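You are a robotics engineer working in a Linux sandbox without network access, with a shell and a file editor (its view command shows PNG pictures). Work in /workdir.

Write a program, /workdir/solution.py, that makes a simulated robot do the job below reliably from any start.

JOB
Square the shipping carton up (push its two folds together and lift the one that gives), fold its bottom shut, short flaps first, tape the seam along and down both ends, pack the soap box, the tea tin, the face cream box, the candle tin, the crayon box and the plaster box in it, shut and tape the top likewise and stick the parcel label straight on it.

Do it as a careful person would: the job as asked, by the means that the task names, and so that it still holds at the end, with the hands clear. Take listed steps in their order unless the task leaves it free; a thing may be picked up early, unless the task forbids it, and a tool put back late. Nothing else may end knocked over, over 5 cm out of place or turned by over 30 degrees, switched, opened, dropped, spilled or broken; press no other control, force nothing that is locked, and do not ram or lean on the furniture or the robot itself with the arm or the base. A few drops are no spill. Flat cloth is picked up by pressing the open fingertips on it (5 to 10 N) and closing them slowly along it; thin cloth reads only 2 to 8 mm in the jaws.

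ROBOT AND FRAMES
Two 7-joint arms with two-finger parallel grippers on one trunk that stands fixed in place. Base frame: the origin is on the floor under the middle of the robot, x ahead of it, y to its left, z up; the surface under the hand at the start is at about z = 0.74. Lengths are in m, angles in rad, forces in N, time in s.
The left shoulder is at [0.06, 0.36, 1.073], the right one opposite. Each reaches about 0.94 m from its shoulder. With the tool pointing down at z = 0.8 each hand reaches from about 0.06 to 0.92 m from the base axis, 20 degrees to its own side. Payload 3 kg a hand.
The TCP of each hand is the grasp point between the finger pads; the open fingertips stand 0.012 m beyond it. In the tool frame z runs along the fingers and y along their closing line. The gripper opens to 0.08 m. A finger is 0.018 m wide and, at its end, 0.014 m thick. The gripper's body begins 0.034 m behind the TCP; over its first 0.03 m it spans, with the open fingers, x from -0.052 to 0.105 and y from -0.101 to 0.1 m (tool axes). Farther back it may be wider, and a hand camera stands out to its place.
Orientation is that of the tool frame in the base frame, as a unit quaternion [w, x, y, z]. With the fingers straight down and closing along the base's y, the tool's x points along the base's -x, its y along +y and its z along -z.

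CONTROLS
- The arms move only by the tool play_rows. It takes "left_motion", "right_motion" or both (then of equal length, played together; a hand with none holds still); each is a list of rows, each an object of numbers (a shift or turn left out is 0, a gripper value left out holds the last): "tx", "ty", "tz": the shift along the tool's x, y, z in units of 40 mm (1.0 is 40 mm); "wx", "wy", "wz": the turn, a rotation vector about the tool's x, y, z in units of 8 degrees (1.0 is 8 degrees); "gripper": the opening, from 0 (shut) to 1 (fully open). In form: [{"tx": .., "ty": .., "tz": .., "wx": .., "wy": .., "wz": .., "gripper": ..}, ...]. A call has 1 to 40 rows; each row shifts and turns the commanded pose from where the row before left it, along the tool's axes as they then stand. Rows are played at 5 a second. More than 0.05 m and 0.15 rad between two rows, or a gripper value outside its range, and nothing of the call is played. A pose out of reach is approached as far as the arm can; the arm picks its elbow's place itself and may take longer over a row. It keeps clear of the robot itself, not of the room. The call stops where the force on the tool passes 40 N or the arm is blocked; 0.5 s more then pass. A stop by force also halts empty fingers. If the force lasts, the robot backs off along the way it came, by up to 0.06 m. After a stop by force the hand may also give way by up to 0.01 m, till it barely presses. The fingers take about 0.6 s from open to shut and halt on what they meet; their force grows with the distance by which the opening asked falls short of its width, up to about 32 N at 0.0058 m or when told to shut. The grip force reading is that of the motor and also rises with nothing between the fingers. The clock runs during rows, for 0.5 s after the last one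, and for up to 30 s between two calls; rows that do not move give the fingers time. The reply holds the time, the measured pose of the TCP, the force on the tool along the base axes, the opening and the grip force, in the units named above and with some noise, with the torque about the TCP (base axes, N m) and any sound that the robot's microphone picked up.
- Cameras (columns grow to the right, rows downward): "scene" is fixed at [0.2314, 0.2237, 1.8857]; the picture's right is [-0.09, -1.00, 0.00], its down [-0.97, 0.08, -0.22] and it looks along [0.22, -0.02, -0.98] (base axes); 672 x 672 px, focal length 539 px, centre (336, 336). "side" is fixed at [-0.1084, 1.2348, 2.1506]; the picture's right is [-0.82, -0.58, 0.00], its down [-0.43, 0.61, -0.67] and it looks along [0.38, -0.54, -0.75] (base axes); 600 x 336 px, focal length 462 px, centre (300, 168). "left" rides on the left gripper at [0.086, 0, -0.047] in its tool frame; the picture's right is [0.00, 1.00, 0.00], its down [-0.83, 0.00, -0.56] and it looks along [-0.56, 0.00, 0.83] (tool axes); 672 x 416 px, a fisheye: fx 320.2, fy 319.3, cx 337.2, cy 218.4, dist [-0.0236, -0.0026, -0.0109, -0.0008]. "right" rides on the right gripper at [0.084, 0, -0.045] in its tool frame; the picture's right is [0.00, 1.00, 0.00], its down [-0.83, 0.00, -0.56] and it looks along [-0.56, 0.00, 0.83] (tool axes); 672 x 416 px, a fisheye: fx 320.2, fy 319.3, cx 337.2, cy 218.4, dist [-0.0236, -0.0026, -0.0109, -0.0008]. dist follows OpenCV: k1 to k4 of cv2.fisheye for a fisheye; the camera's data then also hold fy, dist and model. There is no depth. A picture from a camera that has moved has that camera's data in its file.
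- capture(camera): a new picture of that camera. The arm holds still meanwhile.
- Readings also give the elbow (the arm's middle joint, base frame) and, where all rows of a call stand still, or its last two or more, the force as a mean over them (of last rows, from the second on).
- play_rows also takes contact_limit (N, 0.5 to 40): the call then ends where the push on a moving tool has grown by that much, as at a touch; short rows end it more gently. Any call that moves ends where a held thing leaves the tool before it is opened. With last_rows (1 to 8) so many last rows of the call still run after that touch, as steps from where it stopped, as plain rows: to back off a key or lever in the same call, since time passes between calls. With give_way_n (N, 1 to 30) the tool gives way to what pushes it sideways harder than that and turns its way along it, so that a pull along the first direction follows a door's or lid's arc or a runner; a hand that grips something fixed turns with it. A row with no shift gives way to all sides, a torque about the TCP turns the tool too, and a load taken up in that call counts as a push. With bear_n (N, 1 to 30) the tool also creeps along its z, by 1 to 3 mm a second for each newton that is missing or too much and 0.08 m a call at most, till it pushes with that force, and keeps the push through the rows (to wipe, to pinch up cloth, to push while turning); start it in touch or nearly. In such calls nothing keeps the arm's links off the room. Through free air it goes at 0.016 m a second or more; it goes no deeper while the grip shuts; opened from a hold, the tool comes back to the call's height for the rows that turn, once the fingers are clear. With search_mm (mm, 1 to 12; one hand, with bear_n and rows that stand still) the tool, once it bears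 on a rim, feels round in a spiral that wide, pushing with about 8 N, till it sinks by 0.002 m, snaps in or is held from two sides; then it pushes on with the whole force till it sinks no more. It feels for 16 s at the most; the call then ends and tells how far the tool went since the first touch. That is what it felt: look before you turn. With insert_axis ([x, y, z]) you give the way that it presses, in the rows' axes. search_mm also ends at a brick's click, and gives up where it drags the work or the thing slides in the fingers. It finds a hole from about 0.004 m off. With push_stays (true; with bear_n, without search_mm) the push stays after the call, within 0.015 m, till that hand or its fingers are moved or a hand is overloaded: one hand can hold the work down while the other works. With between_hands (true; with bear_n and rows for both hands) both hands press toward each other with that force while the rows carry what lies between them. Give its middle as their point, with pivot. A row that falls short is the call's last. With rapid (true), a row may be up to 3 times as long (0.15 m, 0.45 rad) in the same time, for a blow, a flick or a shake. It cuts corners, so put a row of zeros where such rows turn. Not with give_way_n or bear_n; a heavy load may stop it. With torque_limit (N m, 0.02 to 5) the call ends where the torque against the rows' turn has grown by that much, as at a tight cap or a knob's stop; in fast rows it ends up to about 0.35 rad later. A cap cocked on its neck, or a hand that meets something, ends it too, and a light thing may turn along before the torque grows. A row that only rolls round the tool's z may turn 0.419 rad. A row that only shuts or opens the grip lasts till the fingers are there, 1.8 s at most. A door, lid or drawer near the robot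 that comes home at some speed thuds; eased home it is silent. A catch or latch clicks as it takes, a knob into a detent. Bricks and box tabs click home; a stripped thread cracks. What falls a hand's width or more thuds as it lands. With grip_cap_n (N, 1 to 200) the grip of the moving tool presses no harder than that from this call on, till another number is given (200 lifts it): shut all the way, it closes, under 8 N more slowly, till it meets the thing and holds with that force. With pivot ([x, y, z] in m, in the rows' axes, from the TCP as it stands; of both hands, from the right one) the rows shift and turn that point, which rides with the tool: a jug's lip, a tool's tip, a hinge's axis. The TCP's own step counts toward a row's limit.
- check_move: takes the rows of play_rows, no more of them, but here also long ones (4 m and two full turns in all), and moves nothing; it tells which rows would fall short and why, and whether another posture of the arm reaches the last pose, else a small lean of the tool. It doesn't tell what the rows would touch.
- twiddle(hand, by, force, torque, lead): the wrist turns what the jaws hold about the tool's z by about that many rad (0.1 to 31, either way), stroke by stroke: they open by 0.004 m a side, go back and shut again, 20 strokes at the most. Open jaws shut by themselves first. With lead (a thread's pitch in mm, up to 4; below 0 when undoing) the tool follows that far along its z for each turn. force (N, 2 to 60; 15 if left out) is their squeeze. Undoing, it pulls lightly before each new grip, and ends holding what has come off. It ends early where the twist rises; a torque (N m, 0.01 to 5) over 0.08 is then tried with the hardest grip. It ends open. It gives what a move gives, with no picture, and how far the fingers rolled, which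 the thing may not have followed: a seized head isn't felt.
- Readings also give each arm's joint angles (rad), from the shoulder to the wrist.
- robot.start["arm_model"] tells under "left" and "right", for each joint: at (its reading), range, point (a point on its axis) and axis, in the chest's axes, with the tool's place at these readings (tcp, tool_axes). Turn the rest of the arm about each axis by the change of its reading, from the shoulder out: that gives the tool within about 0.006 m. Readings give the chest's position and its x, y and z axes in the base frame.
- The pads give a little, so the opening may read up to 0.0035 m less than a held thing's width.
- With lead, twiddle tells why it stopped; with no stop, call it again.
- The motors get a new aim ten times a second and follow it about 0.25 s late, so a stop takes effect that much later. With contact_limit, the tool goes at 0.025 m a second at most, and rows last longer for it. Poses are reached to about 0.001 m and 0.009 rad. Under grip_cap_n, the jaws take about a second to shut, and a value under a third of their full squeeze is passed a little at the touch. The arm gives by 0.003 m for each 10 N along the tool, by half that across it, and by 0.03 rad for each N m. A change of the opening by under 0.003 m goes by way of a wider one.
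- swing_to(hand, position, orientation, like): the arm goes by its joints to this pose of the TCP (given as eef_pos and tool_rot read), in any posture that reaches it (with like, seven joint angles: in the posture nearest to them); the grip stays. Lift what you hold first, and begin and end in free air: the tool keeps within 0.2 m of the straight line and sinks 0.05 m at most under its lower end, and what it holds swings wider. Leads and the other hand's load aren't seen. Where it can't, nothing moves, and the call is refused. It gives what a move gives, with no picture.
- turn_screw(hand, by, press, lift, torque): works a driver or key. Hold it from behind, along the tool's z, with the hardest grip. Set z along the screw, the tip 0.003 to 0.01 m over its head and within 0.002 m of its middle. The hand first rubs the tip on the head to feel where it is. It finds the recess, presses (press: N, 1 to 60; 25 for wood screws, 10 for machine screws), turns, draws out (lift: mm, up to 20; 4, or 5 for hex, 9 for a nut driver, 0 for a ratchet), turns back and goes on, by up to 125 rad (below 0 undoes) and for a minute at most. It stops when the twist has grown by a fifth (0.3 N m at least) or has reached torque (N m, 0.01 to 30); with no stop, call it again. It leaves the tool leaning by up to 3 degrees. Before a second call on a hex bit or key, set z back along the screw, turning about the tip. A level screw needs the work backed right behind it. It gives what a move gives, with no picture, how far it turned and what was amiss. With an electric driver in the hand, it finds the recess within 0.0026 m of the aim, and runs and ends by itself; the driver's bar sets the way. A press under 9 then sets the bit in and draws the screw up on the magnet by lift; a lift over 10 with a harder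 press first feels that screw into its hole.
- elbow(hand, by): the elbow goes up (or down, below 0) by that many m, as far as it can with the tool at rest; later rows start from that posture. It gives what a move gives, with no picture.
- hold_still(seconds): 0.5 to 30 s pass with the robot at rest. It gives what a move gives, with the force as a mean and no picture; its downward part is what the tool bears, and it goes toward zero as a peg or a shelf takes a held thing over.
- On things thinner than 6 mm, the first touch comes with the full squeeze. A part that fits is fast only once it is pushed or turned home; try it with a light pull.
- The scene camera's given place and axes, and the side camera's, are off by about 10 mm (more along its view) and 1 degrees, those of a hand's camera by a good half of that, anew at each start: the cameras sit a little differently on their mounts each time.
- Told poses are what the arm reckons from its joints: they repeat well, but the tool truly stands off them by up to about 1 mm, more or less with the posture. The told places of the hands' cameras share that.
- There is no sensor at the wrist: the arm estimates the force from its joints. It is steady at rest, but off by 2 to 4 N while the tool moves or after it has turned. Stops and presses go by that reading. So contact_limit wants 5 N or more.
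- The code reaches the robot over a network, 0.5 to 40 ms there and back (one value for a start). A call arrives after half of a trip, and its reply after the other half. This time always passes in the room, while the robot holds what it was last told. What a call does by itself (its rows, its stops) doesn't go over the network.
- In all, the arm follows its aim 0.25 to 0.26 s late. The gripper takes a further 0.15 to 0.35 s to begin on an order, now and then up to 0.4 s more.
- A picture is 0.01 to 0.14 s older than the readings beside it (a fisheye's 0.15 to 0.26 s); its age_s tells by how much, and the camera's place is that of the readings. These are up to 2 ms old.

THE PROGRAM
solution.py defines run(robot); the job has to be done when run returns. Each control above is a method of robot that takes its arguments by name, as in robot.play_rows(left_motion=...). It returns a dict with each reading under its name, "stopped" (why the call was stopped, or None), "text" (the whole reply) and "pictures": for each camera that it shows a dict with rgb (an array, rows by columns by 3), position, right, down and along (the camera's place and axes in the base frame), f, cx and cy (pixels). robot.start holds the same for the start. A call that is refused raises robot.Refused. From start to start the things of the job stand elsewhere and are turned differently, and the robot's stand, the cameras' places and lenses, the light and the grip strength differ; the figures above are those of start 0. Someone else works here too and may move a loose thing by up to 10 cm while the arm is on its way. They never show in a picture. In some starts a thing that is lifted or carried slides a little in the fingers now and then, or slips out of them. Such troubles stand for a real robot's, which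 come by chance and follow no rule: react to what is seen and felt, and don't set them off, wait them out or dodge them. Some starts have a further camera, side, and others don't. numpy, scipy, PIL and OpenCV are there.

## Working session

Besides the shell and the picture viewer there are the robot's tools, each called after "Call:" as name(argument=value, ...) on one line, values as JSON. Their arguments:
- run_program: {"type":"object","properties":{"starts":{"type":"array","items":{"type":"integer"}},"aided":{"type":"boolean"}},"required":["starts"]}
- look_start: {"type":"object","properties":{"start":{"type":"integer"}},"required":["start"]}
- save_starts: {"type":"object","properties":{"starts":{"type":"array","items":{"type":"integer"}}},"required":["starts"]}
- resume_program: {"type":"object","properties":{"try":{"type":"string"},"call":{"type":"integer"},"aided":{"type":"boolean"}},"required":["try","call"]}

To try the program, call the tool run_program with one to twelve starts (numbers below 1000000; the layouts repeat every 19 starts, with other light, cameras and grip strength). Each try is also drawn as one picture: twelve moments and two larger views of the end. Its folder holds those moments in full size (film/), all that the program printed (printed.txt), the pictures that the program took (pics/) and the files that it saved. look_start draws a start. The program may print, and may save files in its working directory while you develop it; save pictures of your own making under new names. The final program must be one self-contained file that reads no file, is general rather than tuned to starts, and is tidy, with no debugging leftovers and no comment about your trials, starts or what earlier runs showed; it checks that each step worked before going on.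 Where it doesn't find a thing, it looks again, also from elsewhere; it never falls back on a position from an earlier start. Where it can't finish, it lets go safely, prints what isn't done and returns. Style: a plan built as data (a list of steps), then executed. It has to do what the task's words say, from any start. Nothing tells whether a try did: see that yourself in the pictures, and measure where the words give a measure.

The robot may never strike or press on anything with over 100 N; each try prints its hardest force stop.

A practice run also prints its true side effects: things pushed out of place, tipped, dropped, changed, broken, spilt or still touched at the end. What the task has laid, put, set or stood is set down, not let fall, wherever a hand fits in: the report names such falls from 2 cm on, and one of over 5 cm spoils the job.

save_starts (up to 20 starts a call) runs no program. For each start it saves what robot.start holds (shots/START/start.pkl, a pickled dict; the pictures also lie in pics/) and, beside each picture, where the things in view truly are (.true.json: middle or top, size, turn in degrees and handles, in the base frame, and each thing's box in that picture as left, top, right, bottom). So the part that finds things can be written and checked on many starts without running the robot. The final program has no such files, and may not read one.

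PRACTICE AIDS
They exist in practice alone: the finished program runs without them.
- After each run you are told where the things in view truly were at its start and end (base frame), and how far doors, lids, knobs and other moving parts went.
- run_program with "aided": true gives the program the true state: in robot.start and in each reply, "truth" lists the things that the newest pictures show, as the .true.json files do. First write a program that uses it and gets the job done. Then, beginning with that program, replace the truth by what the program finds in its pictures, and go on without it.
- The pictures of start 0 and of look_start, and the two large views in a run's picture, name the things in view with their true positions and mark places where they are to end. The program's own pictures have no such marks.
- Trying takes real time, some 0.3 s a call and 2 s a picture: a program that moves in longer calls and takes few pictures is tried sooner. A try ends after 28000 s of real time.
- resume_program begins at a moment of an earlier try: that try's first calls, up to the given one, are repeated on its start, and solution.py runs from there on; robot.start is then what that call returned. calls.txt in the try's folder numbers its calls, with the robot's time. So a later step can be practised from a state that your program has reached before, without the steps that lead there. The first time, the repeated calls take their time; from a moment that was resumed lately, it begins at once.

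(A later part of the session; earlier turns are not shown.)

```bash
cd /workdir && cat src/b_arm.py
```

```text
# ---------------------------------------------------------------------------- motion

TIP, FINGER_WIDTH, FINGER, OPEN = 0.012, 0.018, 0.014, 0.08
DOWN = axes(-Z, -X)
NO_BALLS = np.zeros((0, 4))
ROW_TIME, TOP_SPEED, TOP_SPIN = 0.2, 0.24, 42
GIVE = 0.00035  # how far an arm yields to each newton
JOLT = 35  # a touch of so many newtons ends a move that is meant to press


def other(hand):
    return HANDS[hand == "left"]


def own_side(hand):
    return 1 if hand == "left" else -1


def beads(a, b, radius):
    """Balls (x, y, z, radius) in a row; the robot and its load are modelled by these."""
    count = int(norm(np.subtract(a, b)) / radius * 1.2) + 2
    return [(*centre, radius) for centre in np.linspace(a, b, count)]


def placed(frame, balls):
    return np.column_stack([apply(frame, balls[:, :3]), balls[:, 3]])


def clearances(balls, boxes):
    return np.min([box.distance(balls[..., :3]) for box in boxes], axis=0) - balls[..., 3]


def clearance(balls, boxes):
    return clearances(balls, boxes).min(-1)


def spacing(one, two):
    a, b = one[..., :, None, :], two[..., None, :, :]
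    return (norm(a[..., :3] - b[..., :3], axis=-1) - a[..., 3] - b[..., 3]).min((-1, -2))


def hand_balls(opening=OPEN):
    fingers = [(0, side * (opening / 2 + y), z, radius) for side in (-1, 1)
               for y, z, radius in ((0.007, 0.002, 0.011), (0.016, -0.02, 0.013))]
    return np.array(fingers + beads((0, -0.08, -0.056), (0, 0.08, -0.056), 0.024)
                    + beads((0, -0.075, -0.08), (0, 0.075, -0.08), 0.031)
                    + [(-0.034, 0, -0.064, 0.024), (0.089, 0, -0.057, 0.017), (0.052, 0, -0.082, 0.014)])


def steps(start, path, speed=TOP_SPEED, spin=TOP_SPIN):
    """The poses, one for each row, that lead from start through the path."""
    return [between(a, b, share) for a, b in zip([start, *path], path)
            for share in np.linspace(0, 1, row_count(a, b, speed, spin) + 1)[1:]]


def row_count(a, b, speed, spin):
    distance, angle = apart(a, b)
    return max(1, math.ceil(max(distance / speed, angle / spin) / ROW_TIME - 1e-6))


def by_hand(*paths):
    """For each hand that has a pose or a path, a list of poses."""
    return {hand: list(np.reshape(path, (-1, 4, 4))) for hand, path in zip(HANDS, paths) if path is not None}


def in_step(*series):
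    """The series made equally long: a shorter one waits at its end."""
    times = np.arange(max(map(len, series)))
    return [each[np.minimum(times, len(each) - 1)] for each in series]


class Arm:
    """A model of one arm, to foresee its joints.  Joints come as arrays of n postures by 7."""

    JOINTS = ((0, 0, 0), (0, 0, -90), (0, 0.316, 90), (0.0825, 0, 90),
              (-0.0825, 0.384, -90), (0, 0, 90), (0.088, 0, 90), (0, 0.207, 0))
    EASY = vec(-0.5, 0, 2.2, 0, 1.2)
    LINKS = (beads((0, 0, -0.3), (0, 0, -0.05), 0.07),
             beads((0, 0, -0.07), (0, 0, 0.07), 0.06) + beads((0, -0.07, 0.03), (0, -0.16, 0), 0.06),
             beads((0, 0, -0.14), (0, 0, -0.07), 0.06) + beads((0.03, 0.03, -0.04), (0.08, 0.05, 0), 0.056),
             beads((0, 0, -0.06), (0, 0, 0.06), 0.056) + beads((-0.04, 0.04, 0.03), (-0.0825, 0.1, 0), 0.056),
             beads((0, 0, -0.28), (0, 0, -0.21), 0.056) + beads((0, 0.06, -0.17), (0, 0.085, -0.05), 0.032)
             + beads((0, 0.04, 0), (0, 0.075, 0), 0.058),
             beads((0, 0, -0.01), (0, 0, 0.015), 0.048) + beads((0.088, 0.04, 0), (0.088, -0.015, 0), 0.045),
             beads((0, 0, 0.03), (0, 0, 0.075), 0.043) + beads((0.03, 0.03, 0.082), (0.05, 0.05, 0.082), 0.024))
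    AT_SHOULDER = len(LINKS[0]) + 4

    def __init__(self, hand, model, chest):
        self.mirror = m = 1 if hand == "right" else -1
        self.signs = vec(m, 1, m, -1, m, -1, m)
        self.zeros = vec(0, 0, 0, 0, 0, 4, m, 4 - m) * math.pi / 4
        self.low, self.high = np.transpose(model["range"])
        self.shoulder = vec(*chest) + model["point"][0]
        self.offsets = [turn(X, twist) @ shift(a, 0, d) for a, d, twist in self.JOINTS]
        self.shape = np.concatenate([link * (vec(1, 1, m, 1) if k % 2 else vec(1, m, 1, 1))
                                     for k, link in enumerate(self.LINKS)])
        self.owner = [k for k, link in enumerate(self.LINKS) for _ in link]

    def frames(self, joints):
        angles = np.pad(joints * self.signs, ((0, 0), (0, 1))) + self.zeros
        spins = np.tile(np.eye(4), angles.shape + (1, 1))
        spins[..., 0, 0] = spins[..., 1, 1] = np.cos(angles)
        spins[..., 1, 0], spins[..., 0, 1] = np.sin(angles), -np.sin(angles)
        frame = pose(self.shoulder)
        for k, offset in enumerate(self.offsets):
            spins[:, k] = frame = frame @ offset @ spins[:, k]
        return spins

    def balls(self, joints, carried=NO_BALLS):
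        """The links, and with them what is carried in the tool's frame."""
        shape = np.concatenate([self.shape, carried])
        frames = self.frames(joints)[:, self.owner + [7] * len(carried)]
        centres = np.einsum("nkij,kj->nki", frames[..., :3, :3], shape[:, :3]) + frames[..., :3, 3]
        return np.concatenate([centres, np.broadcast_to(shape[:, 3:], centres.shape[:2] + (1,))], -1)

    def margin(self, joints):
        return np.minimum(joints - self.low, self.high - joints).min(-1)

    def follow(self, joints, path):
        """The joints along a path, when they move as little as they can, and the worst miss."""
        trail, miss = [], np.zeros(len(joints))
        for goal in path:
            for _ in range(3):
                frames = self.frames(joints)
                tool, spin = frames[:, 7], frames[:, :7, :3, 2] * self.signs[:, None]
                twist = goal[:3, :3] @ tool[:, :3, :3].transpose(0, 2, 1)
                twist = (twist - twist.transpose(0, 2, 1))[:, (2, 0, 1), (1, 2, 0)] / 2
                error = np.concatenate([goal[:3, 3] - tool[:, :3, 3], twist], 1)
                rates = np.concatenate([np.cross(spin, tool[:, None, :3, 3] - frames[:, :7, :3, 3]), spin], 2)
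                for _ in range(2):
                    damped = rates.transpose(0, 2, 1) @ rates + 1e-4 * np.eye(6)
                    change = (rates @ np.linalg.solve(damped, error[..., None]))[..., 0]
                    rates[(joints + change < self.low) | (joints + change > self.high)] = 0
                change /= np.maximum(1, np.abs(change).max(1, keepdims=True) / 0.4)
                joints = np.clip(joints + change, self.low, self.high)
            miss = np.maximum(miss, norm(error, axis=1))
            trail.append(joints)
        return np.array(trail), miss

    def postures(self, tool):
        """Postures all round the elbow's circle that put the tool at this pose."""
        m, z = self.mirror, tool[:3, 2]
        q7 = np.linspace(self.low[6], self.high[6], 400)
        x6 = -np.cos(q7)[:, None] * tool[:3, 0] + np.sin(m * q7)[:, None] * tool[:3, 1]
        wrist = tool[:3, 3] - 0.207 * z - 0.088 * x6 - self.shoulder
        span, way = norm(wrist, axis=1), unit(wrist)
        upper, fore = math.hypot(0.316, 0.0825), math.hypot(0.384, 0.0825)
        found = []
        with np.errstate(invalid="ignore"):
            at_wrist, at_shoulder = (np.arccos((a * a + span ** 2 - b * b) / (2 * a * span)) + math.asin(0.0825 / a)
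                                     for a, b in ((fore, upper), (upper, fore)))
            aside, ahead = (way * x6).sum(1), way @ z
            for flip in (1, -1):
                q6 = np.arctan2(aside, ahead) + flip * np.arccos(np.cos(at_wrist) / np.hypot(aside, ahead))
                z5 = np.cos(q6)[:, None] * z + np.sin(q6)[:, None] * x6
                z4, z6 = unit(np.cross(way, z5)), np.cross(x6, z)
                z3 = np.cos(at_shoulder)[:, None] * way - np.sin(at_shoulder)[:, None] * np.cross(z4, way)
                q5 = np.arctan2((np.cross(z4, z6) * z5).sum(1), (z4 * z6).sum(1))
                for lean in (1, -1):
                    q1 = np.arctan2(lean * z3[:, 1], lean * z3[:, 0])
                    z2 = np.column_stack([-np.sin(q1), np.cos(q1), 0 * q1])
                    q3 = np.arctan2((np.cross(z2, z4) * z3).sum(1), (z2 * z4).sum(1))
                    found.append(np.column_stack([m * q1, lean * np.arccos(z3[:, 2]), m * q3,
                                                  at_wrist + at_shoulder, m * q5, q6, q7]))
            found = np.concatenate(found)
            return found[(self.margin(found) > 0) & (np.abs(found[:, 2]) < 1.6)]


# How a hand gets somewhere: rows, swings to postures, more rows; the joints foreseen on the way
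# and at each pose of the path that follows.
Way = namedtuple("Way", "strain before swings after trail work path", defaults=[None] * 6)


class Rig:
    """Moves the hands through poses given in the base frame."""

    def __init__(self, robot):
        self.robot, self.reply = robot, robot.start
        self.arms = {h: Arm(h, robot.start["arm_model"][h], robot.start["chest position"]) for h in HANDS}
        self.aim = {hand: self.tool(hand) for hand in HANDS}
        self.load = {hand: NO_BALLS for hand in HANDS}
        self.room = furniture(shift(0.2, 0.66, TABLE))  # at its tightest, till it has been seen
        self.heard = []

    def tool(self, hand):
        w, x, y, z = self.reply[hand + "_tool_rot"]
        return pose(self.reply[hand + "_eef_pos"], Rotation.from_quat([x, y, z, w]).as_matrix())

    def joints(self, hand):
        return np.array([self.reply[hand + "_joint angles"]])

    def force(self, hand):
        return vec(*self.reply[hand + "_force"])

    def opening(self, hand):
        return self.reply[hand + "_opening"]

    def boxes(self, but=()):
        return [box for name, boxes in self.room.items() if name not in but for box in boxes]

    def carried(self, hand):
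        return np.concatenate([hand_balls(self.opening(hand)), self.load[hand]])

    def body(self, hand, joints=None):
        return self.arms[hand].balls(self.joints(hand) if joints is None else joints, self.carried(hand))

    def note(self, reply):
        self.reply = reply
        for text in reply["text"].splitlines():
            if text.startswith("heard:"):
                self.heard += text[6:].replace(",", " ").split()

    def wait(self, seconds=0.5):
        self.note(self.robot.hold_still(seconds=seconds))

    def jaws(self, hand, opening):
        self.note(self.robot.play_rows(**{hand + "_motion": [{"gripper": min(opening / OPEN, 1)}]}))
        return self.opening(hand)

    def play(self, poses, jaws=None, **options):
        """Plays a row for each pose.  False if it ended at a touch that was asked for."""
        count = max(map(len, poses.values()))
        for first in range(0, count, 40):
            motions = {}
            for hand, path in poses.items():
                rows = motions[hand + "_motion"] = []
                for k in range(first, min(first + 40, count)):
                    goal = path[min(k, len(path) - 1)]
                    step, self.aim[hand] = inv(self.aim[hand]) @ goal, goal
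                    values = np.r_[step[:3, 3] / 0.04, Rotation.from_matrix(step[:3, :3]).as_rotvec(True) / 8]
                    rows.append(dict(zip(("tx", "ty", "tz", "wx", "wy", "wz"), values.tolist())))
                    if jaws and hand in jaws:
                        rows[-1]["gripper"] = min(jaws[hand] / OPEN, 1)
            self.note(self.robot.play_rows(**motions, **options))
            stop = self.reply["stopped"]
            if stop or any(apart(self.tool(hand), self.aim[hand])[0] > 0.025 for hand in poses):
                self.halt(poses)
                if "contact_limit" in options:
                    return False
                raise Trouble(stop) if stop else FellShort("an arm fell short")
        return True

    def halt(self, hands):
        """These hands stay where they got to.  A lost load also stops the other one, which takes up its aim again."""
        idle = {hand: [self.aim[hand]] for hand in HANDS
                if hand not in hands and "left the tool" in (self.reply["stopped"] or "")}
        self.aim.update({hand: self.tool(hand) for hand in (*hands, *idle)})
        if idle:
            self.play(idle)

    def go(self, left=None, right=None, speed=TOP_SPEED, spin=TOP_SPIN, jaws=None, **options):
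        """Moves straight from pose to pose; two hands keep in step."""
        paths = by_hand(left, right)
        poses = {hand: [self.aim[hand]] for hand in paths}
        for k in range(max(map(len, paths.values()))):
            legs = {hand: (poses[hand][-1], path[min(k, len(path) - 1)]) for hand, path in paths.items()}
            count = max(row_count(a, b, speed, spin) for a, b in legs.values())
            for hand, (a, b) in legs.items():
                poses[hand] += [between(a, b, (n + 1) / count) for n in range(count)]
        return self.play({hand: path[1:] for hand, path in poses.items()}, jaws, **options)

    def rise(self, *hands, by=0.06, **options):
        self.go(**{hand: shift(z=by) @ self.aim[hand] for hand in hands}, **options)

    def retreat(self, **paths):
        """Backs off along a path, as far as the arm can follow it."""
        with suppress(FellShort):
            self.go(**paths)

    def bear(self, hand, onto, force):
        """Lowers the hand onto a level face, till it presses with about this force."""
        self.go(**{hand: lifted(onto, 0.004)}, speed=0.08)
        wanted = self.force(hand)[2] + force
        self.go(**{hand: lifted(onto, -0.002)}, speed=0.015, contact_limit=JOLT)
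        for _ in range(5):
            missing = wanted - self.force(hand)[2]
            if missing > 2:
                self.rise(hand, by=-min(GIVE * missing, 0.004), speed=0.012, contact_limit=JOLT)

    def reach(self, left=None, right=None, jaws=None):
        """Brings the hands through free air to where their paths begin, in postures that suit the paths."""
        paths = by_hand(left, right)
        for _ in range(3):
            with suppress(FellShort):
                self.travel(self.ways(paths), jaws)
            for _ in range(2):
                if all(apart(self.tool(hand), path[0])[0] < 0.006 for hand, path in paths.items()):
                    return
                self.wait()
            self.aim.update({hand: self.tool(hand) for hand in paths})
        raise FellShort("an arm does not get to its work")

    def ways(self, paths):
        """A way for each hand; the first is planned anew if it leaves the second no room."""
        ways = {}
        for hand in [*paths, *paths][:2 * len(paths) - 1]:
            if hand not in ways or ways[other(hand)].strain > 0.1:
                work = ways[other(hand)].work if ways else None if len(paths) == 2 else self.joints(other(hand))
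                ways[hand] = self.way(hand, paths[hand], len(paths) == 1, work)
        for hand, way in ways.items():
            if way.strain > 0.6:
                raise Trouble(f"the {hand} arm finds no clear way")
        return ways

    def travel(self, ways, jaws):
        """Both hands go together if they keep clear of each other so, else one after the other."""
        groups = [tuple(ways)]
        if len(ways) == 2:
            one, two = (self.body(hand, ways[hand].trail) for hand in HANDS)
            together = spacing(*in_step(one, two))
            if together.min() < min(0.03, *together[[0, -1]]) - 0.005 or any(way.swings for way in ways.values()):
                left_first = min(spacing(one, two[0]).min(), spacing(one[-1], two).min())
                right_first = min(spacing(one[0], two).min(), spacing(one, two[-1]).min())
                groups = [("left",), ("right",)][::1 if left_first > right_first else -1]
                if max(left_first, right_first) < min(0.005, *together[[0, -1]]) - 0.002:
                    for hand, in groups:
                        self.travel(self.ways({hand: ways[hand].path}), jaws)
                    return
        for group in groups:
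            if any(ways[hand].before for hand in group):
                self.play({hand: ways[hand].before for hand in group}, jaws)
            for hand in group:
                for posture in ways[hand].swings:
                    self.swing(hand, posture)
                if ways[hand].after:
                    self.play({hand: ways[hand].after}, jaws)

    def swing(self, hand, posture, splits=2):
        """Goes to a posture by the joints, in parts if it is too far for one swing."""
        goal = self.arms[hand].frames(posture[None])[0, 7]
        x, y, z, w = Rotation.from_matrix(goal[:3, :3]).as_quat().tolist()
        try:
            self.note(self.robot.swing_to(hand=hand, position=goal[:3, 3].tolist(), orientation=[w, x, y, z],
                                          like=posture.tolist()))
        except self.robot.Refused as refusal:
            if not splits:
                raise Trouble(str(refusal)) from refusal
            self.swing(hand, (self.joints(hand)[0] + posture) / 2, splits - 1)
            self.swing(hand, posture, splits - 1)
        self.aim[hand], stop = goal, self.reply["stopped"]
        if stop:
            self.halt([hand])
            raise Trouble(stop)

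    def strain(self, hand, trail, miss):
        """For each of n trails: 0 if it is followed well clear of the joints' ends and of the room."""
        arm = self.arms[hand]
        links = arm.balls(trail.reshape(-1, 7))[:, Arm.AT_SHOULDER:]
        room, carton = (clearance(links, boxes).reshape(trail.shape[:2]).min(0)
                        for boxes in (self.boxes(but=("carton",)), self.room.get("carton") or self.room["table"]))
        return (50 * np.maximum(miss - 0.002, 0) + np.maximum(0.1 - arm.margin(trail).min(0), 0)
                + 10 * np.maximum(0.02 - room, 0) + 8 * np.clip(0.015 - carton, 0, 0.03))

    def effort(self, hand, path):
        """The least strain with which the arm can follow a path."""
        arm = self.arms[hand]
        ends = arm.postures(path[0])
        if not len(ends):
            return np.inf
        return self.strain(hand, *arm.follow(ends[::len(ends) // 20 + 1], steps(path[0], path))).min()

    def easiest(self, hand, paths, costs=None):
        """Of several paths, which may have costs of their own, the one that suits the arm best."""
        costs = np.add(costs or 0, [apart(self.aim[hand], path[0])[1] / 3000 for path in paths])
        least, best = np.inf, 0
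        for k in np.argsort(costs):
            if costs[k] < least:
                least, best = min((least, best), (costs[k] + self.effort(hand, paths[k]), k))
        if least == np.inf:
            raise Trouble(f"the {hand} arm does not reach")
        return paths[best]

    def crowding(self, hand, trail, alone, every=1, room=0.025):
        """0 for each trail that keeps as clear of the room, and of an arm that stays, as its ends allow."""
        balls = self.body(hand, trail.reshape(-1, 7)).reshape(*trail.shape[:-1], -1, 4)
        links = len(self.arms[hand].shape)
        parts = [clearances(balls[..., part, :][..., ::every, :], self.boxes())
                 for part in (slice(Arm.AT_SHOULDER, links), slice(links, None))]
        if alone:
            parts.append(spacing(balls[..., ::2 * every - 1, :], self.body(other(hand))[0, ::2 * every - 1])[..., None])

        def shortfall(gaps):
            ends = gaps[[0, -1]].min(0)
            wanted = np.minimum(ends, np.clip(ends.min(-1, keepdims=True), 0.003, room))
            return np.maximum(wanted - 0.003 - gaps.min(0), 0).max(-1)

        return 10 * sum(map(shortfall, parts))

    def jostling(self, hand, work, other_work):
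        """0 if, at work, each arm's links keep clear of the other arm and its hand."""
        if other_work is None:
            return 0
        one, two = in_step(self.body(hand, work), self.body(other(hand), other_work))
        links = len(self.arms[hand].shape)
        gap = spacing(one[:, :links], two).min()
        if len(other_work) > 1:
            gap = min(gap, spacing(one, two[:, :links]).min())
        return min(10 * max(0.02 - gap, 0), 0.4)

    def way(self, hand, path, alone, other_work):
        """The plainest way to the path's beginning that leaves the arm fit for the path."""
        marks = np.cumsum([len(steps(a, [b])) for a, b in zip([path[0], *path], path)])
        best, rows = Way(np.inf), steps(path[0], path)
        for enough, ways in ((0.03, self.ways_by_rows), (0.08, self.ways_by_swings)):
            for batch in ways(hand, rows, alone):
                for way in batch:
                    if way.strain < best.strain - 0.01:
                        work = way.work[marks - 1]
                        strain = (way.strain + self.crowding(hand, way.trail, alone)
                                  + self.jostling(hand, work, other_work))
                        if strain < best.strain - 0.01:
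                            best = way._replace(strain=strain, work=work, path=path)
                if best.strain < enough:
                    return best
            if best.strain < 0.08:
                return best
        if best.work is None:
            raise Trouble(f"the {hand} arm does not reach")
        return best

    def ways_by_rows(self, hand, work, alone):
        start = self.aim[hand]
        for route in self.routes(start, work[0]):
            rows = steps(start, route)
            gaps = clearance(np.array([placed(row, self.carried(hand)) for row in [start, *rows]]), self.boxes())
            if gaps.min() > min(0.025, *gaps[[0, -1]]) - 0.03:
                trail, miss = self.arms[hand].follow(self.joints(hand), [start] + rows + work)
                there = trail[:len(rows) + 1, 0]
                strain = self.strain(hand, trail[len(rows) // 3:], miss)[0] + max(abs(there[-1, 2]) - 1.2, 0)
                yield [Way(strain, rows, [], [], there, trail[len(there):, 0])]

    def ways_by_swings(self, hand, work, alone):
        """Straight swings first, then those by way of an easy posture, then by way of scattered ones."""
        arm, start, now = self.arms[hand], self.aim[hand], self.joints(hand)
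        scatter = np.random.default_rng(0)
        for lift, tidy, spread in (*itertools.product((0.04, 0.1, 0.17), (0, 0.6), [0]), (0, 0.3, 0),
                                   (0.06, 0.4, 0.5), (0.14, 0.4, 0.6)):
            up, down = steps(start, [lifted(start, lift)]), steps(lifted(work[0], lift), work[:1])
            ends = arm.postures(lifted(work[0], lift))
            rising, miss = arm.follow(now, up)
            if not len(ends) or lift and miss[0] > 0.004:
                continue
            ends = ends[::len(ends) // 50 + 1]
            trail, miss = arm.follow(ends, down + work)
            strains = (self.strain(hand, trail, miss) + 0.02 + (tidy + spread) / 40
                       + 0.02 * np.abs(trail[..., 2]).max(0) + 0.004 * norm(ends - now, axis=1))
            chosen = np.repeat(np.argsort(strains)[:24], 8 if spread else 1)
            middles = (rising[-1] + ends[chosen]) / 2 + scatter.normal(0, spread, (len(chosen), 7))
            middles[:, 1:6] += tidy * (Arm.EASY - middles[:, 1:6])
            middles = np.clip(middles, arm.low + 0.03, arm.high - 0.03)
            swings = np.concatenate([np.linspace(rising[-1], middles, 9), np.linspace(middles, ends[chosen], 9)[1:]])
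            strains = np.maximum(strains[chosen], self.strain(hand, swings[3:], 0) + 0.03)
            wide = self.crowding(hand, swings, alone, every=2, room=0.06)
            yield [Way(strains[k] + wide[k] / 10, up, [middles[k], ends[chosen[k]]][not tidy:], down,
                       np.concatenate([now, rising[:, 0], swings[:, k], trail[:len(down), chosen[k]]]),
                       trail[len(down):, chosen[k]]) for k in np.argsort(strains + wide)[:24]]

    @staticmethod
    def routes(start, goal):
        """Straight, then ever higher, then drawn in toward the robot; turning either way round."""
        spin = Rotation.from_matrix(goal[:3, :3] @ start[:3, :3].T).as_rotvec(True)[2]
        rounds = [0, -math.copysign(360, spin)][:1 + (abs(spin) > 50)]
        top = max(start[2, 3], goal[2, 3])
        for rise, draw in ((None, 0), (0, 0), (0.07, 0), (0.14, 0), (0.04, 0.12), (0.22, 0)):
            a, b = (end if rise is None else shift(z=top + rise - end[2, 3]) @ end for end in (start, goal))
            for extra in rounds:
                middle = [between(a, b, share) for share in (1 / 3, 2 / 3)]
                middle = [pose(m[:3, 3] - draw * X, turn(Z, extra * (k + 1) / 3)[:3, :3] @ m[:3, :3])
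                          for k, m in enumerate(middle) if extra or draw]
                route = [start, a, *middle, b, goal]
                yield [to for at, to in zip(route, route[1:]) if not np.allclose(at, to)] or [goal]
```

```bash
cd /workdir && cat src/g_poses.py src/e_room.py src/f_eyes.py; grep -n "^def " src/d_find.py
```

```text
# ---------------------------------------------------------------------------- the hands' poses
# Each is given in the frame of the thing worked on; side is -1 or 1 along the axis in question.


def fingertip(point, facing, x=0.0, y=0.0):
    """The pose that has the spot (x, y) of the plane through the fingertips' ends at point."""
    return pose(point) @ facing @ shift(-x, -y, -TIP)


def drag_pose(hand, flat):
    """In the base frame: a hand with its fingertips on the flat carton.

    It leans to its own side and, to spare the elbow, away from a shoulder that is near.
    """
    own = own_side(hand)
    point = apply(flat, (-0.035, 0, 0.011) if hand == "left" else (0.175, 0, FLAT_TOP))
    outward = np.interp(point[0], (0.40, 0.52), (20, 0)) * (hand == "left")
    facing = turn(Y, outward) @ turn(X, -15 * own) @ axes(-Z, own * Y)
    return fingertip(point, facing, x=FINGER_WIDTH / 2, y=own * FINGER)


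def stop_pose(press):
    """The left hand, with the edges of its fingertips against the lower layer of the left fold."""
    return fingertip((press - LENGTH / 2, 0, 0.0028), turn(Y, -10) @ DOWN, x=-FINGER_WIDTH / 2)


def drift(angle):
    """How far the left hand's body has shifted the carton, once the left wall has risen against it."""
    return np.interp(angle, (55, 90), (0, 0.021))


def raise_pose(angle, under=None, press=None):
    """The right hand, when the short walls stand at angle.

    The outer finger pushes and lifts the right fold, with its tip this far under the crease;
    the inner fingertip bears on the top once that is over 0.0104.
    """
    if under is None:
        under = np.interp(angle, (20, 80, 92), (0.007, 0.0104, 0.0135))
    if press is None:
        press = np.interp(angle, (2, 8, 20, 40, 88, 100), (0.004, 0.011, 0.009, 0.005, 0.005, 0.002))
    beyond = max(CARD * sin(angle) - 0.001, 0) * (under > CARD) - under * min(cos(angle), 0) / sin(angle)
    point = (LENGTH / 2 + drift(angle) + WIDTH * cos(angle) + beyond - press, 0, CARD + WIDTH * sin(angle) - under)
    return fingertip(point, turn(Y, 10) @ axes(-Z, -Y), y=-OPEN / 2)


def squeeze_pose(side, half, swing):
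    """Open fingertips on a wall; both hands swing about the x axis to tumble the carton."""
    facing = turn(X, swing) @ turn(Y, 40 * side) @ axes(-Z, side * X)
    return fingertip(side * half * X, facing, x=-FINGER_WIDTH / 2)


def flap_point(flaps, side, angle, radius, outside=0.0):
    """A point on the middle line of a flap that is folded inward by angle."""
    out = side * flaps.out
    return (out * (flaps.hinge - radius * sin(angle) + outside * cos(angle))
            + Z * (flaps.height + radius * cos(angle) + outside * sin(angle)))


def nudge_point(flaps, side, angle, radius):
    """Where the tip of an upright finger is that holds a flap at angle from outside."""
    if angle >= 0:
        return flap_point(flaps, side, angle, radius, CARD / 2)
    return flap_point(flaps, side, angle, flaps.length, CARD / 2) - (flaps.length - radius) * Z


def bend_pose(hand, flaps, side, angle, inward):
    """An open hand whose inner finger folds a flap inward, or draws it outward.

    At a short flap it leans to its own side, and turns its camera clear of the long flap there.
    """
    own = own_side(hand)
    facing = turn(X, -18 * own) @ turn(Z, -8 * own * side) @ axes(-Z, own * Y) if flaps is SHORT else DOWN
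    if inward:
        point = nudge_point(flaps, side, angle, np.interp(angle, (0, 60, 90, 135), (0.058, 0.04, 0.032, 0.036)))
        finger = OPEN / 2 + np.interp(angle, (85, 100), (FINGER, 0))
    else:
        point, finger = flap_point(flaps, side, angle, 0.055, -CARD / 2), OPEN / 2
    return fingertip(point + 0.045 * X * (flaps is LONG), facing, y=-side * math.copysign(finger, facing[:3, 1] @ flaps.out))


def pin_pose():
    """The left hand, leaning away, with a finger on the end of each short flap."""
    return fingertip((0, -0.01, -0.002), turn(X, -35) @ axes(-Z, -Y), x=-FINGER_WIDTH / 2)


def push_pose(angle):
    """The shut right hand, leaning, on the edge and at last on the face of the right long flap."""
    lower = -0.005 if angle <= 45 else 0.0145
    return fingertip(flap_point(LONG, -1, angle, 0.079 - lower, CARD / 2) + 0.078 * X,
                     turn(X, 45 - 0.6 * min(angle, 0)) @ axes(-Z, X), y=lower) @ turn(Z, 30)


def hold_pose(angle):
    """The open left hand folds the left long flap with one finger, and ends with one on each flap."""
    finger = np.interp(angle, (75, 90), (0.03, 0.03 + FINGER / 2))
    radius = np.interp(angle, (0, 60), (0.062, 0.05))
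    along, lean = (np.interp(angle, (30, 80), ends) for ends in ((-0.04, -0.052), (18, 0)))
    return fingertip(nudge_point(LONG, 1, angle, radius) + along * X, turn(Y, lean) @ DOWN, -FINGER_WIDTH / 2, finger)


def brace_pose():
    """The left hand, leaning away, on the far flap beside the tape's track."""
    return fingertip((0, 0.072, CARD / 2), turn(X, -40) @ axes(-Z, Y), x=FINGER_WIDTH / 2)


GUN_GRIP = shift(0.04, 0, -0.015) @ DOWN
GUN_SHAPE = np.array(beads((-0.045, 0, 0), (0.06, 0, 0), 0.02) + beads((0.18, -0.01, 0), ROLLER, 0.026)
                     + [(*point, 0.028) for point in disc(ROLL * (1, 1, 0), 0.03)[::6]])
GUN_STRAIGHT = placed(inv(GUN_GRIP), GUN_SHAPE)
GUN_SAGGING = np.concatenate([GUN_STRAIGHT, placed(turn(Y, 28), GUN_STRAIGHT)])


def gun_pose(x, z, lean, wring=0):
    """The right hand when the gun's roller is at (x, 0, z) and it leans toward -x, the way it runs.

    Wringing the hand further than the gun can follow presses the roller on a wall.
    """
    return shift(x, 0, z) @ turn(Y, -lean) @ axes(-Y, -Z) @ pose(-ROLLER) @ GUN_GRIP @ turn(Z, -wring)


def gun_track(*stations):
    return np.array([gun_pose(*station) for station in stations])


# Swinging the gun's side against the right wall undoes any sag in the fingers.
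GUN_STRAIGHTEN = np.array([shift(y=-WIDTH / 2 - CARD - 0.029 - gap) @ gun_pose(x, z, -12) @ turn(Y, -swing)
                           for gap, x, z, swing in ((0.015, 0.08, 0.03, 36), (0.015, 0.08, -0.025, 36),
                                                    (0.008, 0.08, -0.025, 4), (0.002, 0.08, -0.025, 0),
                                                    (0.012, 0.08, -0.025, 0), (0.012, 0.155, -0.025, 0))])
TAPE_APPROACH = gun_track((0.155, -0.028, -20), (0.142, -0.053, -34))
TAPE_CLIMB = gun_track((0.134, -0.053, -35, -6), (0.134, -0.015, -30, -7), (0.134, -0.002, -12, -6),
                       (0.132, 0.009, 0, -2), (0.126, 0.017, 0), (0.115, 0.018, 0))
TAPE_TOUCH, TAPE_ONSET = gun_track((0.115, 0.0137, 0), (0.097, 0.0105, 0))
TAPE_FAR_HALF = gun_track((0.08, 0.0105, -8), (0.05, 0.0105, -17), (0.02, 0.0105, -25))
TAPE_NEAR_HALF = gun_track(*((0.02 - 0.147 * k, 0.010, 72 * k - 25) for k in sweep(0.08, 1, 0.08)))
TAPE_DESCENT = gun_track((-0.139, 0.004, 49), (-0.142, -0.008, 53), (-0.138, -0.016, 55, 1), (-0.135, -0.022, 55, 4),
                         (-0.135, -0.036, 55, 9), (-0.135, -0.056, 55, 13))
TAPE_CUT = gun_track((-0.135, -0.056, 45, 13), (-0.138, -0.053, 37, 13), (-0.140, -0.050, 32, 13))
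TAPE_CUT_HARDER = gun_track((-0.137, -0.050, 27, 15), (-0.133, -0.054, 22, 15), (-0.128, -0.060, 22, 15))
TAPE_LEAVE = gun_track((-0.16, -0.05, 32, 9), (-0.165, 0.04, 22, 6))
TAPE_TRACK = np.concatenate([GUN_STRAIGHTEN, TAPE_APPROACH, TAPE_CLIMB, TAPE_FAR_HALF, TAPE_NEAR_HALF,
                             TAPE_DESCENT, TAPE_CUT, TAPE_LEAVE])


def rescue(gun, home, lean, spin):
    """The right hand's paths that take a fallen gun up and lay it at home, and its shape in the tool's frame.

    Held lightly by its end, the gun swings down in the fingers, and can be laid over on either face.
    """
    flip = 180 * (gun[2, 2] < 0)
    grip = gun @ shift(-0.04) @ turn(X, flip) @ turn(Y, -lean) @ DOWN @ turn(Z, spin)
    stations = [(0.19, 0.34), (0.19, 0.293), *((0.155 - 0.294 * cos(a), 0.294 * sin(a)) for a in sweep(90, 35, 11)),
                (-0.04, 0.05), (-0.04, 0.028)]
    return ([grip @ shift(z=-0.06), grip, level(*grip[:3, 3] + 0.31 * Z, yaw_of(gun) + spin) @ DOWN],
            [home @ shift(x, 0, z + TABLE - GUN_HEIGHT) @ turn(Y, -100 * z) @ DOWN @ turn(Z, spin + flip)
             for x, z in stations],
            placed(turn(Z, spin + flip) @ turn(Y, -90) @ shift(0.04), GUN_SHAPE))


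def scoop_pose(x, z, opening=0.0):
    """The right hand at the label's near end, with the tip of its lower finger's pad at (x, 0, z)."""
    return fingertip((x, 0, z), turn(Y, 50) @ axes(X, Y), y=-opening / 2)


# The lower finger lifts the label's end, so that the jaws shut clear of the feeder's lip.
LABEL_JAWS, LABEL_RAISED = 0.03, 0.016
LABEL_SCOOP = np.array([scoop_pose(x, z, LABEL_JAWS) for x, z in (
    (-0.09, 0.05), (-0.09, -0.011), (-0.051, -0.012), (-0.046, 0.004), (-0.11, 0.07), (-0.11, 0.13))])
LABEL_PINCH, LABEL_PLACE = scoop_pose(-0.038, 0.003), shift(0, -0.043, CARD / 2)


def look_pose(target, bearing, slope, distance):
    """The hand whose camera faces along bearing and slope, and has the target above its fingers."""
    facing = turn(Z, bearing) @ turn(Y, slope - 64) @ DOWN
    eye = target - distance * vec(cos(bearing) * cos(slope), sin(bearing) * cos(slope), -sin(slope))
    return pose(eye) @ facing @ shift(-0.085, 0, 0.046)


def item_pose(item, x, z, lean=0):
    """The left hand over an item's line in the carton: x and lean toward its end, z above the floor.

    The hand fills the carton's length, so it keeps near the middle, and is pitched so that its
    camera clears the left wall.
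    """
    across, pitch = (0.030, 26) if item.side > 0 else (-0.029, -3)
    return (shift(x * item.row, across, FLOOR - UPRIGHT_RIM + z) @ turn(Y, -lean * item.row)
            @ turn(X, pitch) @ axes(-Z, Y))


def furniture(table):
    """The table, the robot's stand, the rack at the table's right end and the shelf over its far side."""
    return {"table": [Box(table, (0, 0.6, -0.1), (0.8, -TABLE_WIDTH, 0))],
            "stand": [Box(pose(), (-0.2, -0.05, 0.7), (-0.11, 0.05, 2)), Box(pose(), (-0.3, -0.5, 0), (0.17, 0.5, TABLE))],
            "rack": [Box(table, (-1, -TABLE_WIDTH, -0.7), (0.8, -2, 1.3))],
            "shelf": [Box(table, (0.58, 1, 0.56), (1, -2, 0.9))]}


def tray_boxes(tray):
    return [Box(shift(z=TABLE - tray[2, 3]) @ tray, (-0.162, -0.097, 0), (0.162, 0.097, 0.016))]


def leaflet_boxes(leaflet):
    return [Box(leaflet @ turn(Y, 20), (0, -0.215, 0), (0.18, 0.215, 0.283))]


def gun_boxes(gun):
    return [Box(gun, (-0.06, -0.012, -0.029), (0.08, 0.012, 0.018)),
            Drum(gun, (0.076, -0.028, -0.029), (0.184, 0.08, 0.029)),
            Box(gun, (0.17, -0.046, -0.029), (0.248, 0, 0.029))]


def feeder_boxes(label):
    return [Box(label, (-0.034, -0.06, TABLE - FEEDER_TOP), (0.085, 0.06, 0)),
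            Box(label, (-LABEL_LENGTH / 2, -LABEL_WIDTH / 2, -0.003), (0, LABEL_WIDTH / 2, 0.001))]


class Eyes:
    """Takes pictures with the hands' cameras."""

    def __init__(self, rig):
        self.rig, self.mounts, self.wood = rig, None, None

    def take(self, hands=HANDS):
        rig = self.rig
        rig.wait()
        balls = np.concatenate([rig.arms[h].balls(rig.joints(h), hand_balls(rig.opening(h)))[0] for h in HANDS])
        return [View(rig.robot.capture(camera=hand)["pictures"][hand], hand, balls) for hand in hands]

    def corrected(self, views):
        return [view.correct(self.mounts[view.hand], self.wood) for view in views]

    def calibrate(self, views):
        self.mounts, self.wood = camera_mounts(views), wood_colour(views)
        return self.corrected(views)

    def snap(self, *hands):
        return self.corrected(self.take(hands or HANDS))
3:def around(frame, reach):
7:def table_area(table):
11:def find_table(top):
24:def find_tray(views, places):
33:def find_leaflet(top):
49:def find_gun(views, **area):
60:def handle_spots(grown):
65:def roll_spots(grown):
70:def gun_likeness(space, frames):
82:def breed_guns(space, frames, chance, first, last):
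93:def find_fallen_gun(space, low, high):
108:def find_label(views, z=FEEDER_TOP, raised=0.0, **area):
122:def flat_edges():
134:def find_flat(views, **area):
141:def flap_edges(panel, step, crease, end):
149:def carton_edges(carton, step):
158:def fit_carton(views, carton, spans, step, rounds):
170:def fit_flaps(views, carton):
187:def search_carton(views, guess):
199:def find_carton(views, *guesses):
203:def tape_contrast(views, carton, x, z, outward):
211:def untaped(views, carton):
221:def item_edges(item):
230:def fit_item(item, views, place, reach=0.01):
237:def find_item(restings, views, **area):
252:def share_inside(item, views, carton):
```

```bash
cd /workdir && sed -n 49,107p src/d_find.py; grep -n "class Space" -A45 src/c_view.py; cat dev/x_drop.py; cat dev/exe.py; cat dev/sum
```

```text
def find_gun(views, **area):
    top = TopView(views, GUN_HEIGHT + 0.02, **area)
    frame, score = top.find_patches([("blue", 1, disc(ROLL, CORE_RADIUS)), ("orange", 2, disc(ROLL, ROLL_RADIUS)),
                                     ("orange", -1, disc(ROLL, CORE_RADIUS)),
                                     ("blue", 1, oblong(-0.06, -0.011, 0.06, 0.011))], range(0, 360, 4))
    if score < 1.6:
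        return None
    frame[2, 3] = GUN_HEIGHT
    return fit_frame(views, frame, GUN_EDGES, GUN_SOLIDS)[0]


def handle_spots(grown):
    ring = outline(oblong(-0.017 - grown, -0.011 - grown, 0.017 + grown, 0.011 + grown), 0.018)[:, 0, ::-1]
    return np.concatenate([ring + x * X for x in np.linspace(-0.06 - 2 * grown, 0.045, 5)])


def roll_spots(grown):
    """Round that half of the roll which the gun's plate leaves uncovered."""
    return np.concatenate([disc((ROLL + grown * Z) * (1, 1, side), ROLL_RADIUS + grown)[:19:2] for side in (-1, 1)])


def gun_likeness(space, frames):
    """For each frame, how far a gun there has its colours, and its surroundings have not."""
    def share(colour, spots):
        return space.colour(colour, spots @ frames[:, :3, :3].transpose(0, 2, 1) + frames[:, None, :3, 3]).mean(1)

    handle = share("blue", handle_spots(-0.003)) - 0.7 * share("blue", handle_spots(0.004))
    roll = share("orange", roll_spots(-0.005)) - 0.7 * share("orange", roll_spots(0.006))
    core = share("blue", np.concatenate([disc(ROLL, 0.03)[::4], disc(ROLL * (1, 1, -1), 0.03)[5:14:2]]))
    roller = share("orange", ROLLER + oblong(-0.018, 0, 0.018, 0.01)[:, ::-1])
    return handle * (roll + 0.5 * core + 0.3 * roller)


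def breed_guns(space, frames, chance, first, last):
    """Varies the best frames by ever less; returns the best of all."""
    for reach in np.geomspace(first, last, 12):
        young = frames[chance.choice(min(len(frames), 12), 250)]
        young[:, :3, :3] = young[:, :3, :3] @ Rotation.from_rotvec(chance.normal(0, 15 * reach, (250, 3))).as_matrix()
        young[:, :3, 3] += chance.normal(0, reach, (250, 3)) * chance.random((250, 1))
        frames = np.concatenate([frames, young])
        frames = frames[np.argsort(-gun_likeness(space, frames))[:12]]
    return frames[0]


def find_fallen_gun(space, low, high):
    """The gun however it lies: poses that point from blue spots to orange ones are bred to ever better ones."""
    chance = np.random.default_rng(0)
    spots = chance.uniform((*low, TABLE), (*high, TABLE + 0.3), (700, 700, 3))
    blue, orange = (spots.reshape(-1, 3)[np.argsort(-space.colour(colour, spots), None)[chance.choice(count, 6000)]]
                    for colour, count in (("blue", 300), ("orange", 600)))
    frames = np.array([pose(a) @ axes(b - a, chance.normal(size=3)) @ axes(-X, Z)
                       for a, b in zip(blue, orange) if 0.06 < norm(b - a) < 0.22] + [pose()])
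    best = breed_guns(space, frames, chance, 0.015, 0.003)
    rolled = [best @ turn(unit(ROLL * (1, 1, 0)), angle) for angle in (0, 90, 180, 270)]
    frames = np.array([breed_guns(space, frame[None], chance, 0.008, 0.0005) for frame in rolled])
    likeness = gun_likeness(space, frames)
    return frames[likeness.argmax()] if likeness.max() > 0.1 else None


231:class Space:
232-    """The colours in the space before known solids, as several views show them."""
233-
234-    def __init__(self, views, solids):
235-        self.views, self.depths = views, [view.depths(solids) for view in views]
236-
237-    def colour(self, name, points):
238-        """In what share of the views that see them the points have this colour."""
239-        coloured, seen = 0, 1
240-        for view, depths in zip(self.views, self.depths):
241-            pixels = view.pixels(points)
242-            shows = sample(depths, pixels) > 0.95 * norm(points - view.eye, axis=-1)
243-            coloured, seen = coloured + shows * sample(view.masks[name], pixels), seen + shows
244-        return coloured / seen
245-
246-
247-def wood_colour(views):
248-    light = np.concatenate([view.light[view.clear > 0][::7] for view in views])
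249-    warmth = light[:, 0] - light[:, 2]
250-    return np.median(light[warmth > np.percentile(warmth, 85) - 0.2], axis=0)
251-
252-
253-def camera_mounts(views):
254-    """How each hand's camera sits off its told place: rays to the same spot have to meet."""
255-    top, spots = TopView(views, TABLE + 0.04, (0.2, -0.65), (1.05, 0.8), 0.0012), []
256-    for view, pixels in zip(views, top.pixels):
257-        shade = cv2.normalize(np.exp(view.light.mean(-1) / 2), None, 0, 255, cv2.NORM_MINMAX)
258-        clear = sample(cv2.erode(view.clear, np.ones((13, 13))), pixels)
259-        keys, looks = cv2.SIFT_create(1500, contrastThreshold=0.02).detectAndCompute(
260-            np.uint8(sample(shade, pixels)), np.uint8(clear))
261-        points = sample(np.float32(top.points), np.array([key.pt for key in keys]) - 0.25)
262-        spots.append((unit(points - view.eye) @ view.frame[:3, :3], looks))
263-    pairs = np.unique([(i, j, *spots[i][0][best.queryIdx], *spots[j][0][best.trainIdx])
264-                       for i, j in itertools.combinations(range(len(views)), 2)
265-                       for best, second in cv2.BFMatcher().knnMatch(spots[i][1], spots[j][1], k=2)
266-                       if best.distance < 0.72 * second.distance], axis=0)
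267-
268-    def mounts(values):
269-        return {hand: pose(v[:3], Rotation.from_rotvec(v[3:]).as_matrix())
270-                for hand, v in zip(HANDS, values.reshape(2, 6))}
271-
272-    def meeting(values, pairs):
273-        """By how many pixels each pair of rays miss each other, and at what height."""
274-        mount = mounts(values)
275-        frames = np.array([view.told @ mount[view.hand] for view in views])
276-        one, two = frames[pairs[:, :2].astype(int).T]
def drop_gun(job, share, roll):
    rig = job.rig; job.take_gun()
    a, b = rig.aim['right'], job.carton.frame @ TAPE_TRACK[0]
    p = between(a, b, share) @ turn(X, -roll)
    rig.reach(right=p); job.release('right', OPEN); rig.go(right=rig.aim['right'] @ shift(z=-.06)); rig.wait(1.5)
    job.see_gun()
DONE = set()
def once(job, k):
    if k not in DONE and not job.gun_lost:
        DONE.add(k); r = np.random.default_rng(int(job.label[0, 3] * 1e5) + k)
        drop_gun(job, r.uniform(*((.5, .75), (.75, 1))[k]), 0)
    if job.gun_lost: 1 / 0
PLAN = PLAN[:8] + [Step('drop 0', once, (0,), 1, 'left'), Step('drop 1', once, (1,), 2, 'left')] + PLAN[8:13]

def state_of(job):
    d = {k: tuple(v) if isinstance(v, Carton) else v for k, v in vars(job).items() if k not in ('rig', 'eyes', 'put_down', 'otherwise')}
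    d['items'] = {n: i.place for n, i in job.items.items()}
    return dict(job=d, aim=job.rig.aim, load=job.rig.load, joints={h: job.rig.joints(h) for h in HANDS}, opening={h: job.rig.opening(h) for h in HANDS}, room={n: [(b.frame, b.half, isinstance(b, Drum)) for b in bs] for n, bs in job.rig.room.items()}, eyes={k: v for k, v in vars(job.eyes).items() if k in ('mounts', 'wood')}, ang=ANG)
def restore(job, s):
    vars(job).update(s['job']); job.items = {i.name: i._replace(place=job.items[i.name]) for i in ITEMS if i.name in job.items}; job.carton = job.carton and Carton(*job.carton); job.rig.aim, job.rig.load = s['aim'], s['load']
    job.rig.room = {n: [(Drum if d else Box)(f, -h, h) for f, h, d in bs] for n, bs in s['room'].items()}; vars(job.eyes).update(s['eyes']); ANG.update(s['ang'])
    if len(job.rig.load['right']): job.put_down['right'] = job.lower_gun if not job.rig.room['gun'] else lambda: 0
def run(robot):
    global SPY, JOB
    SPY = Spy(robot); JOB = job = Job(SPY); states = {}; first = 0
    if 'RESUME' in globals():
        first, SPY.n, s, globals()['LAST'] = min(pickle.loads(zlib.decompress(base64.b64decode(RESUME))), key=lambda e: sum(norm(pickle.loads(e[2])['joints'][h] - job.rig.joints(h)) for h in HANDS)); restore(job, pickle.loads(s))
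    def wrapped(k, step):
        def action(job, *a):
            global STEP; STEP = k
            states.setdefault(k, (k, SPY.n, pickle.dumps(state_of(job)))); pickle.dump(states, open('states.pkl', 'wb'))
            print(f'== {k} {step.title} (call {SPY.n}, cpu {time.process_time():.0f}, {time.strftime("%H:%M")})')
            try: step.action(job, *a)
            except (Trouble, robot.Refused) as e:
                where = '>'.join(f'{f.name}:{f.lineno}' for f in traceback.extract_tb(e.__traceback__)[1:3]); print('TROUBLE', where); builtins.print(f'trouble {k} #{SPY.n} {where} {str(e)[:70]}')
                SPY.capture(camera='scene'); raise
        return step._replace(action=action)
    try: left = execute(job, [wrapped(*ks) for ks in enumerate(PLAN)][:globals().get('LAST', 99) + 1], first)
    except Exception: print(traceback.format_exc()); builtins.print('CRASH', traceback.format_exc()[-300:]); return
    builtins.print('flaws', job.flaws, 'left', len(left))
#!/bin/bash
# sum run_glob : notable lines
for d in /workdir/runs/$1*; do echo "--- $(basename $d)"; awk '/^== /{k=$2} /STOP.*changed by as much/ && k>=17 && k<=22 {next} /STOP|^TAPE|NOT SEEN|False|^LABEL|thud/{print k": "$0; next} /^CARTON/{s=$0; sub(/.*moved \[ */,"",s); if (s+0>14) print k": "$0; next} /^HANDLE/{h=h" "$2} /^INSIDE/{i=i" "$2} /^FINGERS/{f=f" "$2$3} /^WAY/{if ($3>.25) print k": "$1,$2,$3,$5} END{print "H"h" I"i" F"f}' $d/log.txt | sed -e 's/\([^0-9]\)0\.\([0-9]\)/\1.\2/g; s/ (the readings.*//; s/  */ /g; s/: the force on the tool passed its limit//' | cut -c1-190; done
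```

```bash
cd /workdir && cat dev/data.py; cat /tmp/d.py | head -40; ls runs | tail -8; grep -n "def disc" -A6 src/c_view.py; grep -n "GUN_EDGES\|GUN_SOLIDS" src/*.py | head -4; sed -n 40,48p src/d_find.py
```

```text
"""recorded views with truth"""
exec(open('/workdir/dev/load.py').read())
import json, os
from PIL import Image
exec(open('/workdir/dev/aid.py').read().split('def record(')[0]); exec('def true_fallen(' + open('/workdir/dev/aid.py').read().split('def true_fallen(')[1].split('\n#END')[0])
def shots(pattern, kind=None):
    for d in sorted(glob.glob('/workdir/runs/' + pattern)):
        if not os.path.exists(d + '/shots.pkl'): continue
        pics = [p for p in sorted(glob.glob(d + '/pics/*.png'), key=lambda p: int(os.path.basename(p).split('_')[0])) if '/000_' not in p]
        S = pickle.load(open(d + '/shots.pkl', 'rb'))
        ok = lambda o: all(v[1] + o <= len(pics) and v[0] in pics[v[1] - 1 + o] and norm(json.load(open(pics[v[1] - 1 + o][:-3] + 'json'))['position'] - v[2][:3, 3]) < .025 for s in S for v in s['views'])
        off = next((o for o in (0, 1, 2) if ok(o)), None)
        if off is None: continue
        for k, s in enumerate(S):
            if kind and s['kind'] != kind: continue
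            s['name'] = f"{os.path.basename(d).replace('start', '')}:{k} step {s['step']}"; s['files'] = [pics[v[1] - 1 + off] for v in s['views']]
            yield s
def views_of(s):
    out = []
    for (hand, n, frame, balls), f in zip(s['views'], s['files']):
        assert hand in f
        p = json.load(open(f[:-3] + 'json')); p['rgb'] = np.asarray(Image.open(f).convert('RGB'))
        v = View(p, hand, balls); v.rgb = p['rgb']; out.append(v.correct(inv(v.frame) @ frame, s['wood']))
    return out
def draw(view, *sets, gamma=.7, scale=1):
    im = np.ascontiguousarray(np.uint8(255 * (view.rgb / 255) ** gamma)); im = cv2.resize(im, None, fx=scale, fy=scale, interpolation=cv2.INTER_CUBIC)
    for (pieces, solids), col in zip(sets, ((0, 255, 0), (255, 0, 0), (0, 0, 255))):
        for p in view.pixels(pieces.mean(1)[view.sees(pieces.mean(1), solids)]): cv2.circle(im, tuple(np.int32(np.rint((p + .5) * scale - .5))), 0 if scale == 1 else 1, col, -1)
    return im
def save(ims, cols=2, name='m'):
    ims = ims + [ims[0] * 0] * (-len(ims) % cols)
    Image.fromarray(np.vstack([np.hstack(ims[i:i + cols]) for i in range(0, len(ims), cols)])).save(f'/workdir/pics/{name}.png')
import sys; sys.argv = ['x']; __name__ = 'x'
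import os; os.environ['L'] = '7'
exec(open('/workdir/dev/dry.py').read())
job = dry(8); job.see_gun(); job.let_go(*HANDS); job.see_flaps_again()
Space = lambda *a: 0
G = [level(.694, .108, .767, -75) @ turn(X, 38), level(.47, .02, .766, 19) @ turn(X, 184), level(.5, -.081, .76, -26) @ turn(X, 90), level(.47, -.15, .766, 19) @ turn(X, 184)]
find_fallen_gun = lambda *a, **k: G[0]
dg = job.drag_gun
def drag(g):
    t = time.time(); dg(g); print('drag', xyyaw(g), apply(g, (.125, .012, 0)), job.rig.aim['right'].round(2)[:3].tolist(), round(time.time() - t)); G.pop(0)
job.drag_gun = drag; j0 = job.rig.jaws; job.rig.jaws = lambda h, o: j0(h, o or .022)
t = time.time(); job.rescue_gun(); print(len(G), time.time() - t)
067_start46
067_start47
067_start48
067_start49
068_start50
068_start51
068_start52
068_start53
105:def disc(centre, radius):
106-    return centre + radius * np.array([(cos(a), sin(a), 0) for a in range(0, 360, 10)])
107-
108-
109-def line(a, b, step=0.005):
110-    """A straight edge, cut into short pieces."""
111-    points = np.linspace(a, b, math.ceil(norm(np.subtract(a, b)) / step - 1e-6) + 1)
src/d_find.py:41:GUN_EDGES = np.concatenate([outline(disc(ROLL, ROLL_RADIUS)), outline(disc(ROLL, CORE_RADIUS)),
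src/d_find.py:45:GUN_SOLIDS = [Box(pose(), (-0.06, -0.011, -0.017), (0.06, 0.011, 0.017)),
src/d_find.py:57:    return fit_frame(views, frame, GUN_EDGES, GUN_SOLIDS)[0]

GUN_EDGES = np.concatenate([outline(disc(ROLL, ROLL_RADIUS)), outline(disc(ROLL, CORE_RADIUS)),
                            *(line((-0.06, y, z), (0.055, y, z), 0.003)
                              for y in (-0.011, 0.011) for z in (-0.017, 0.017)),
                            line((-0.06, -0.011, 0.017), (-0.06, 0.011, 0.017), 0.002)])
GUN_SOLIDS = [Box(pose(), (-0.06, -0.011, -0.017), (0.06, 0.011, 0.017)),
              Box(pose(ROLL), (-0.04, -0.04, -0.048), (0.04, 0.04, 0))]
```

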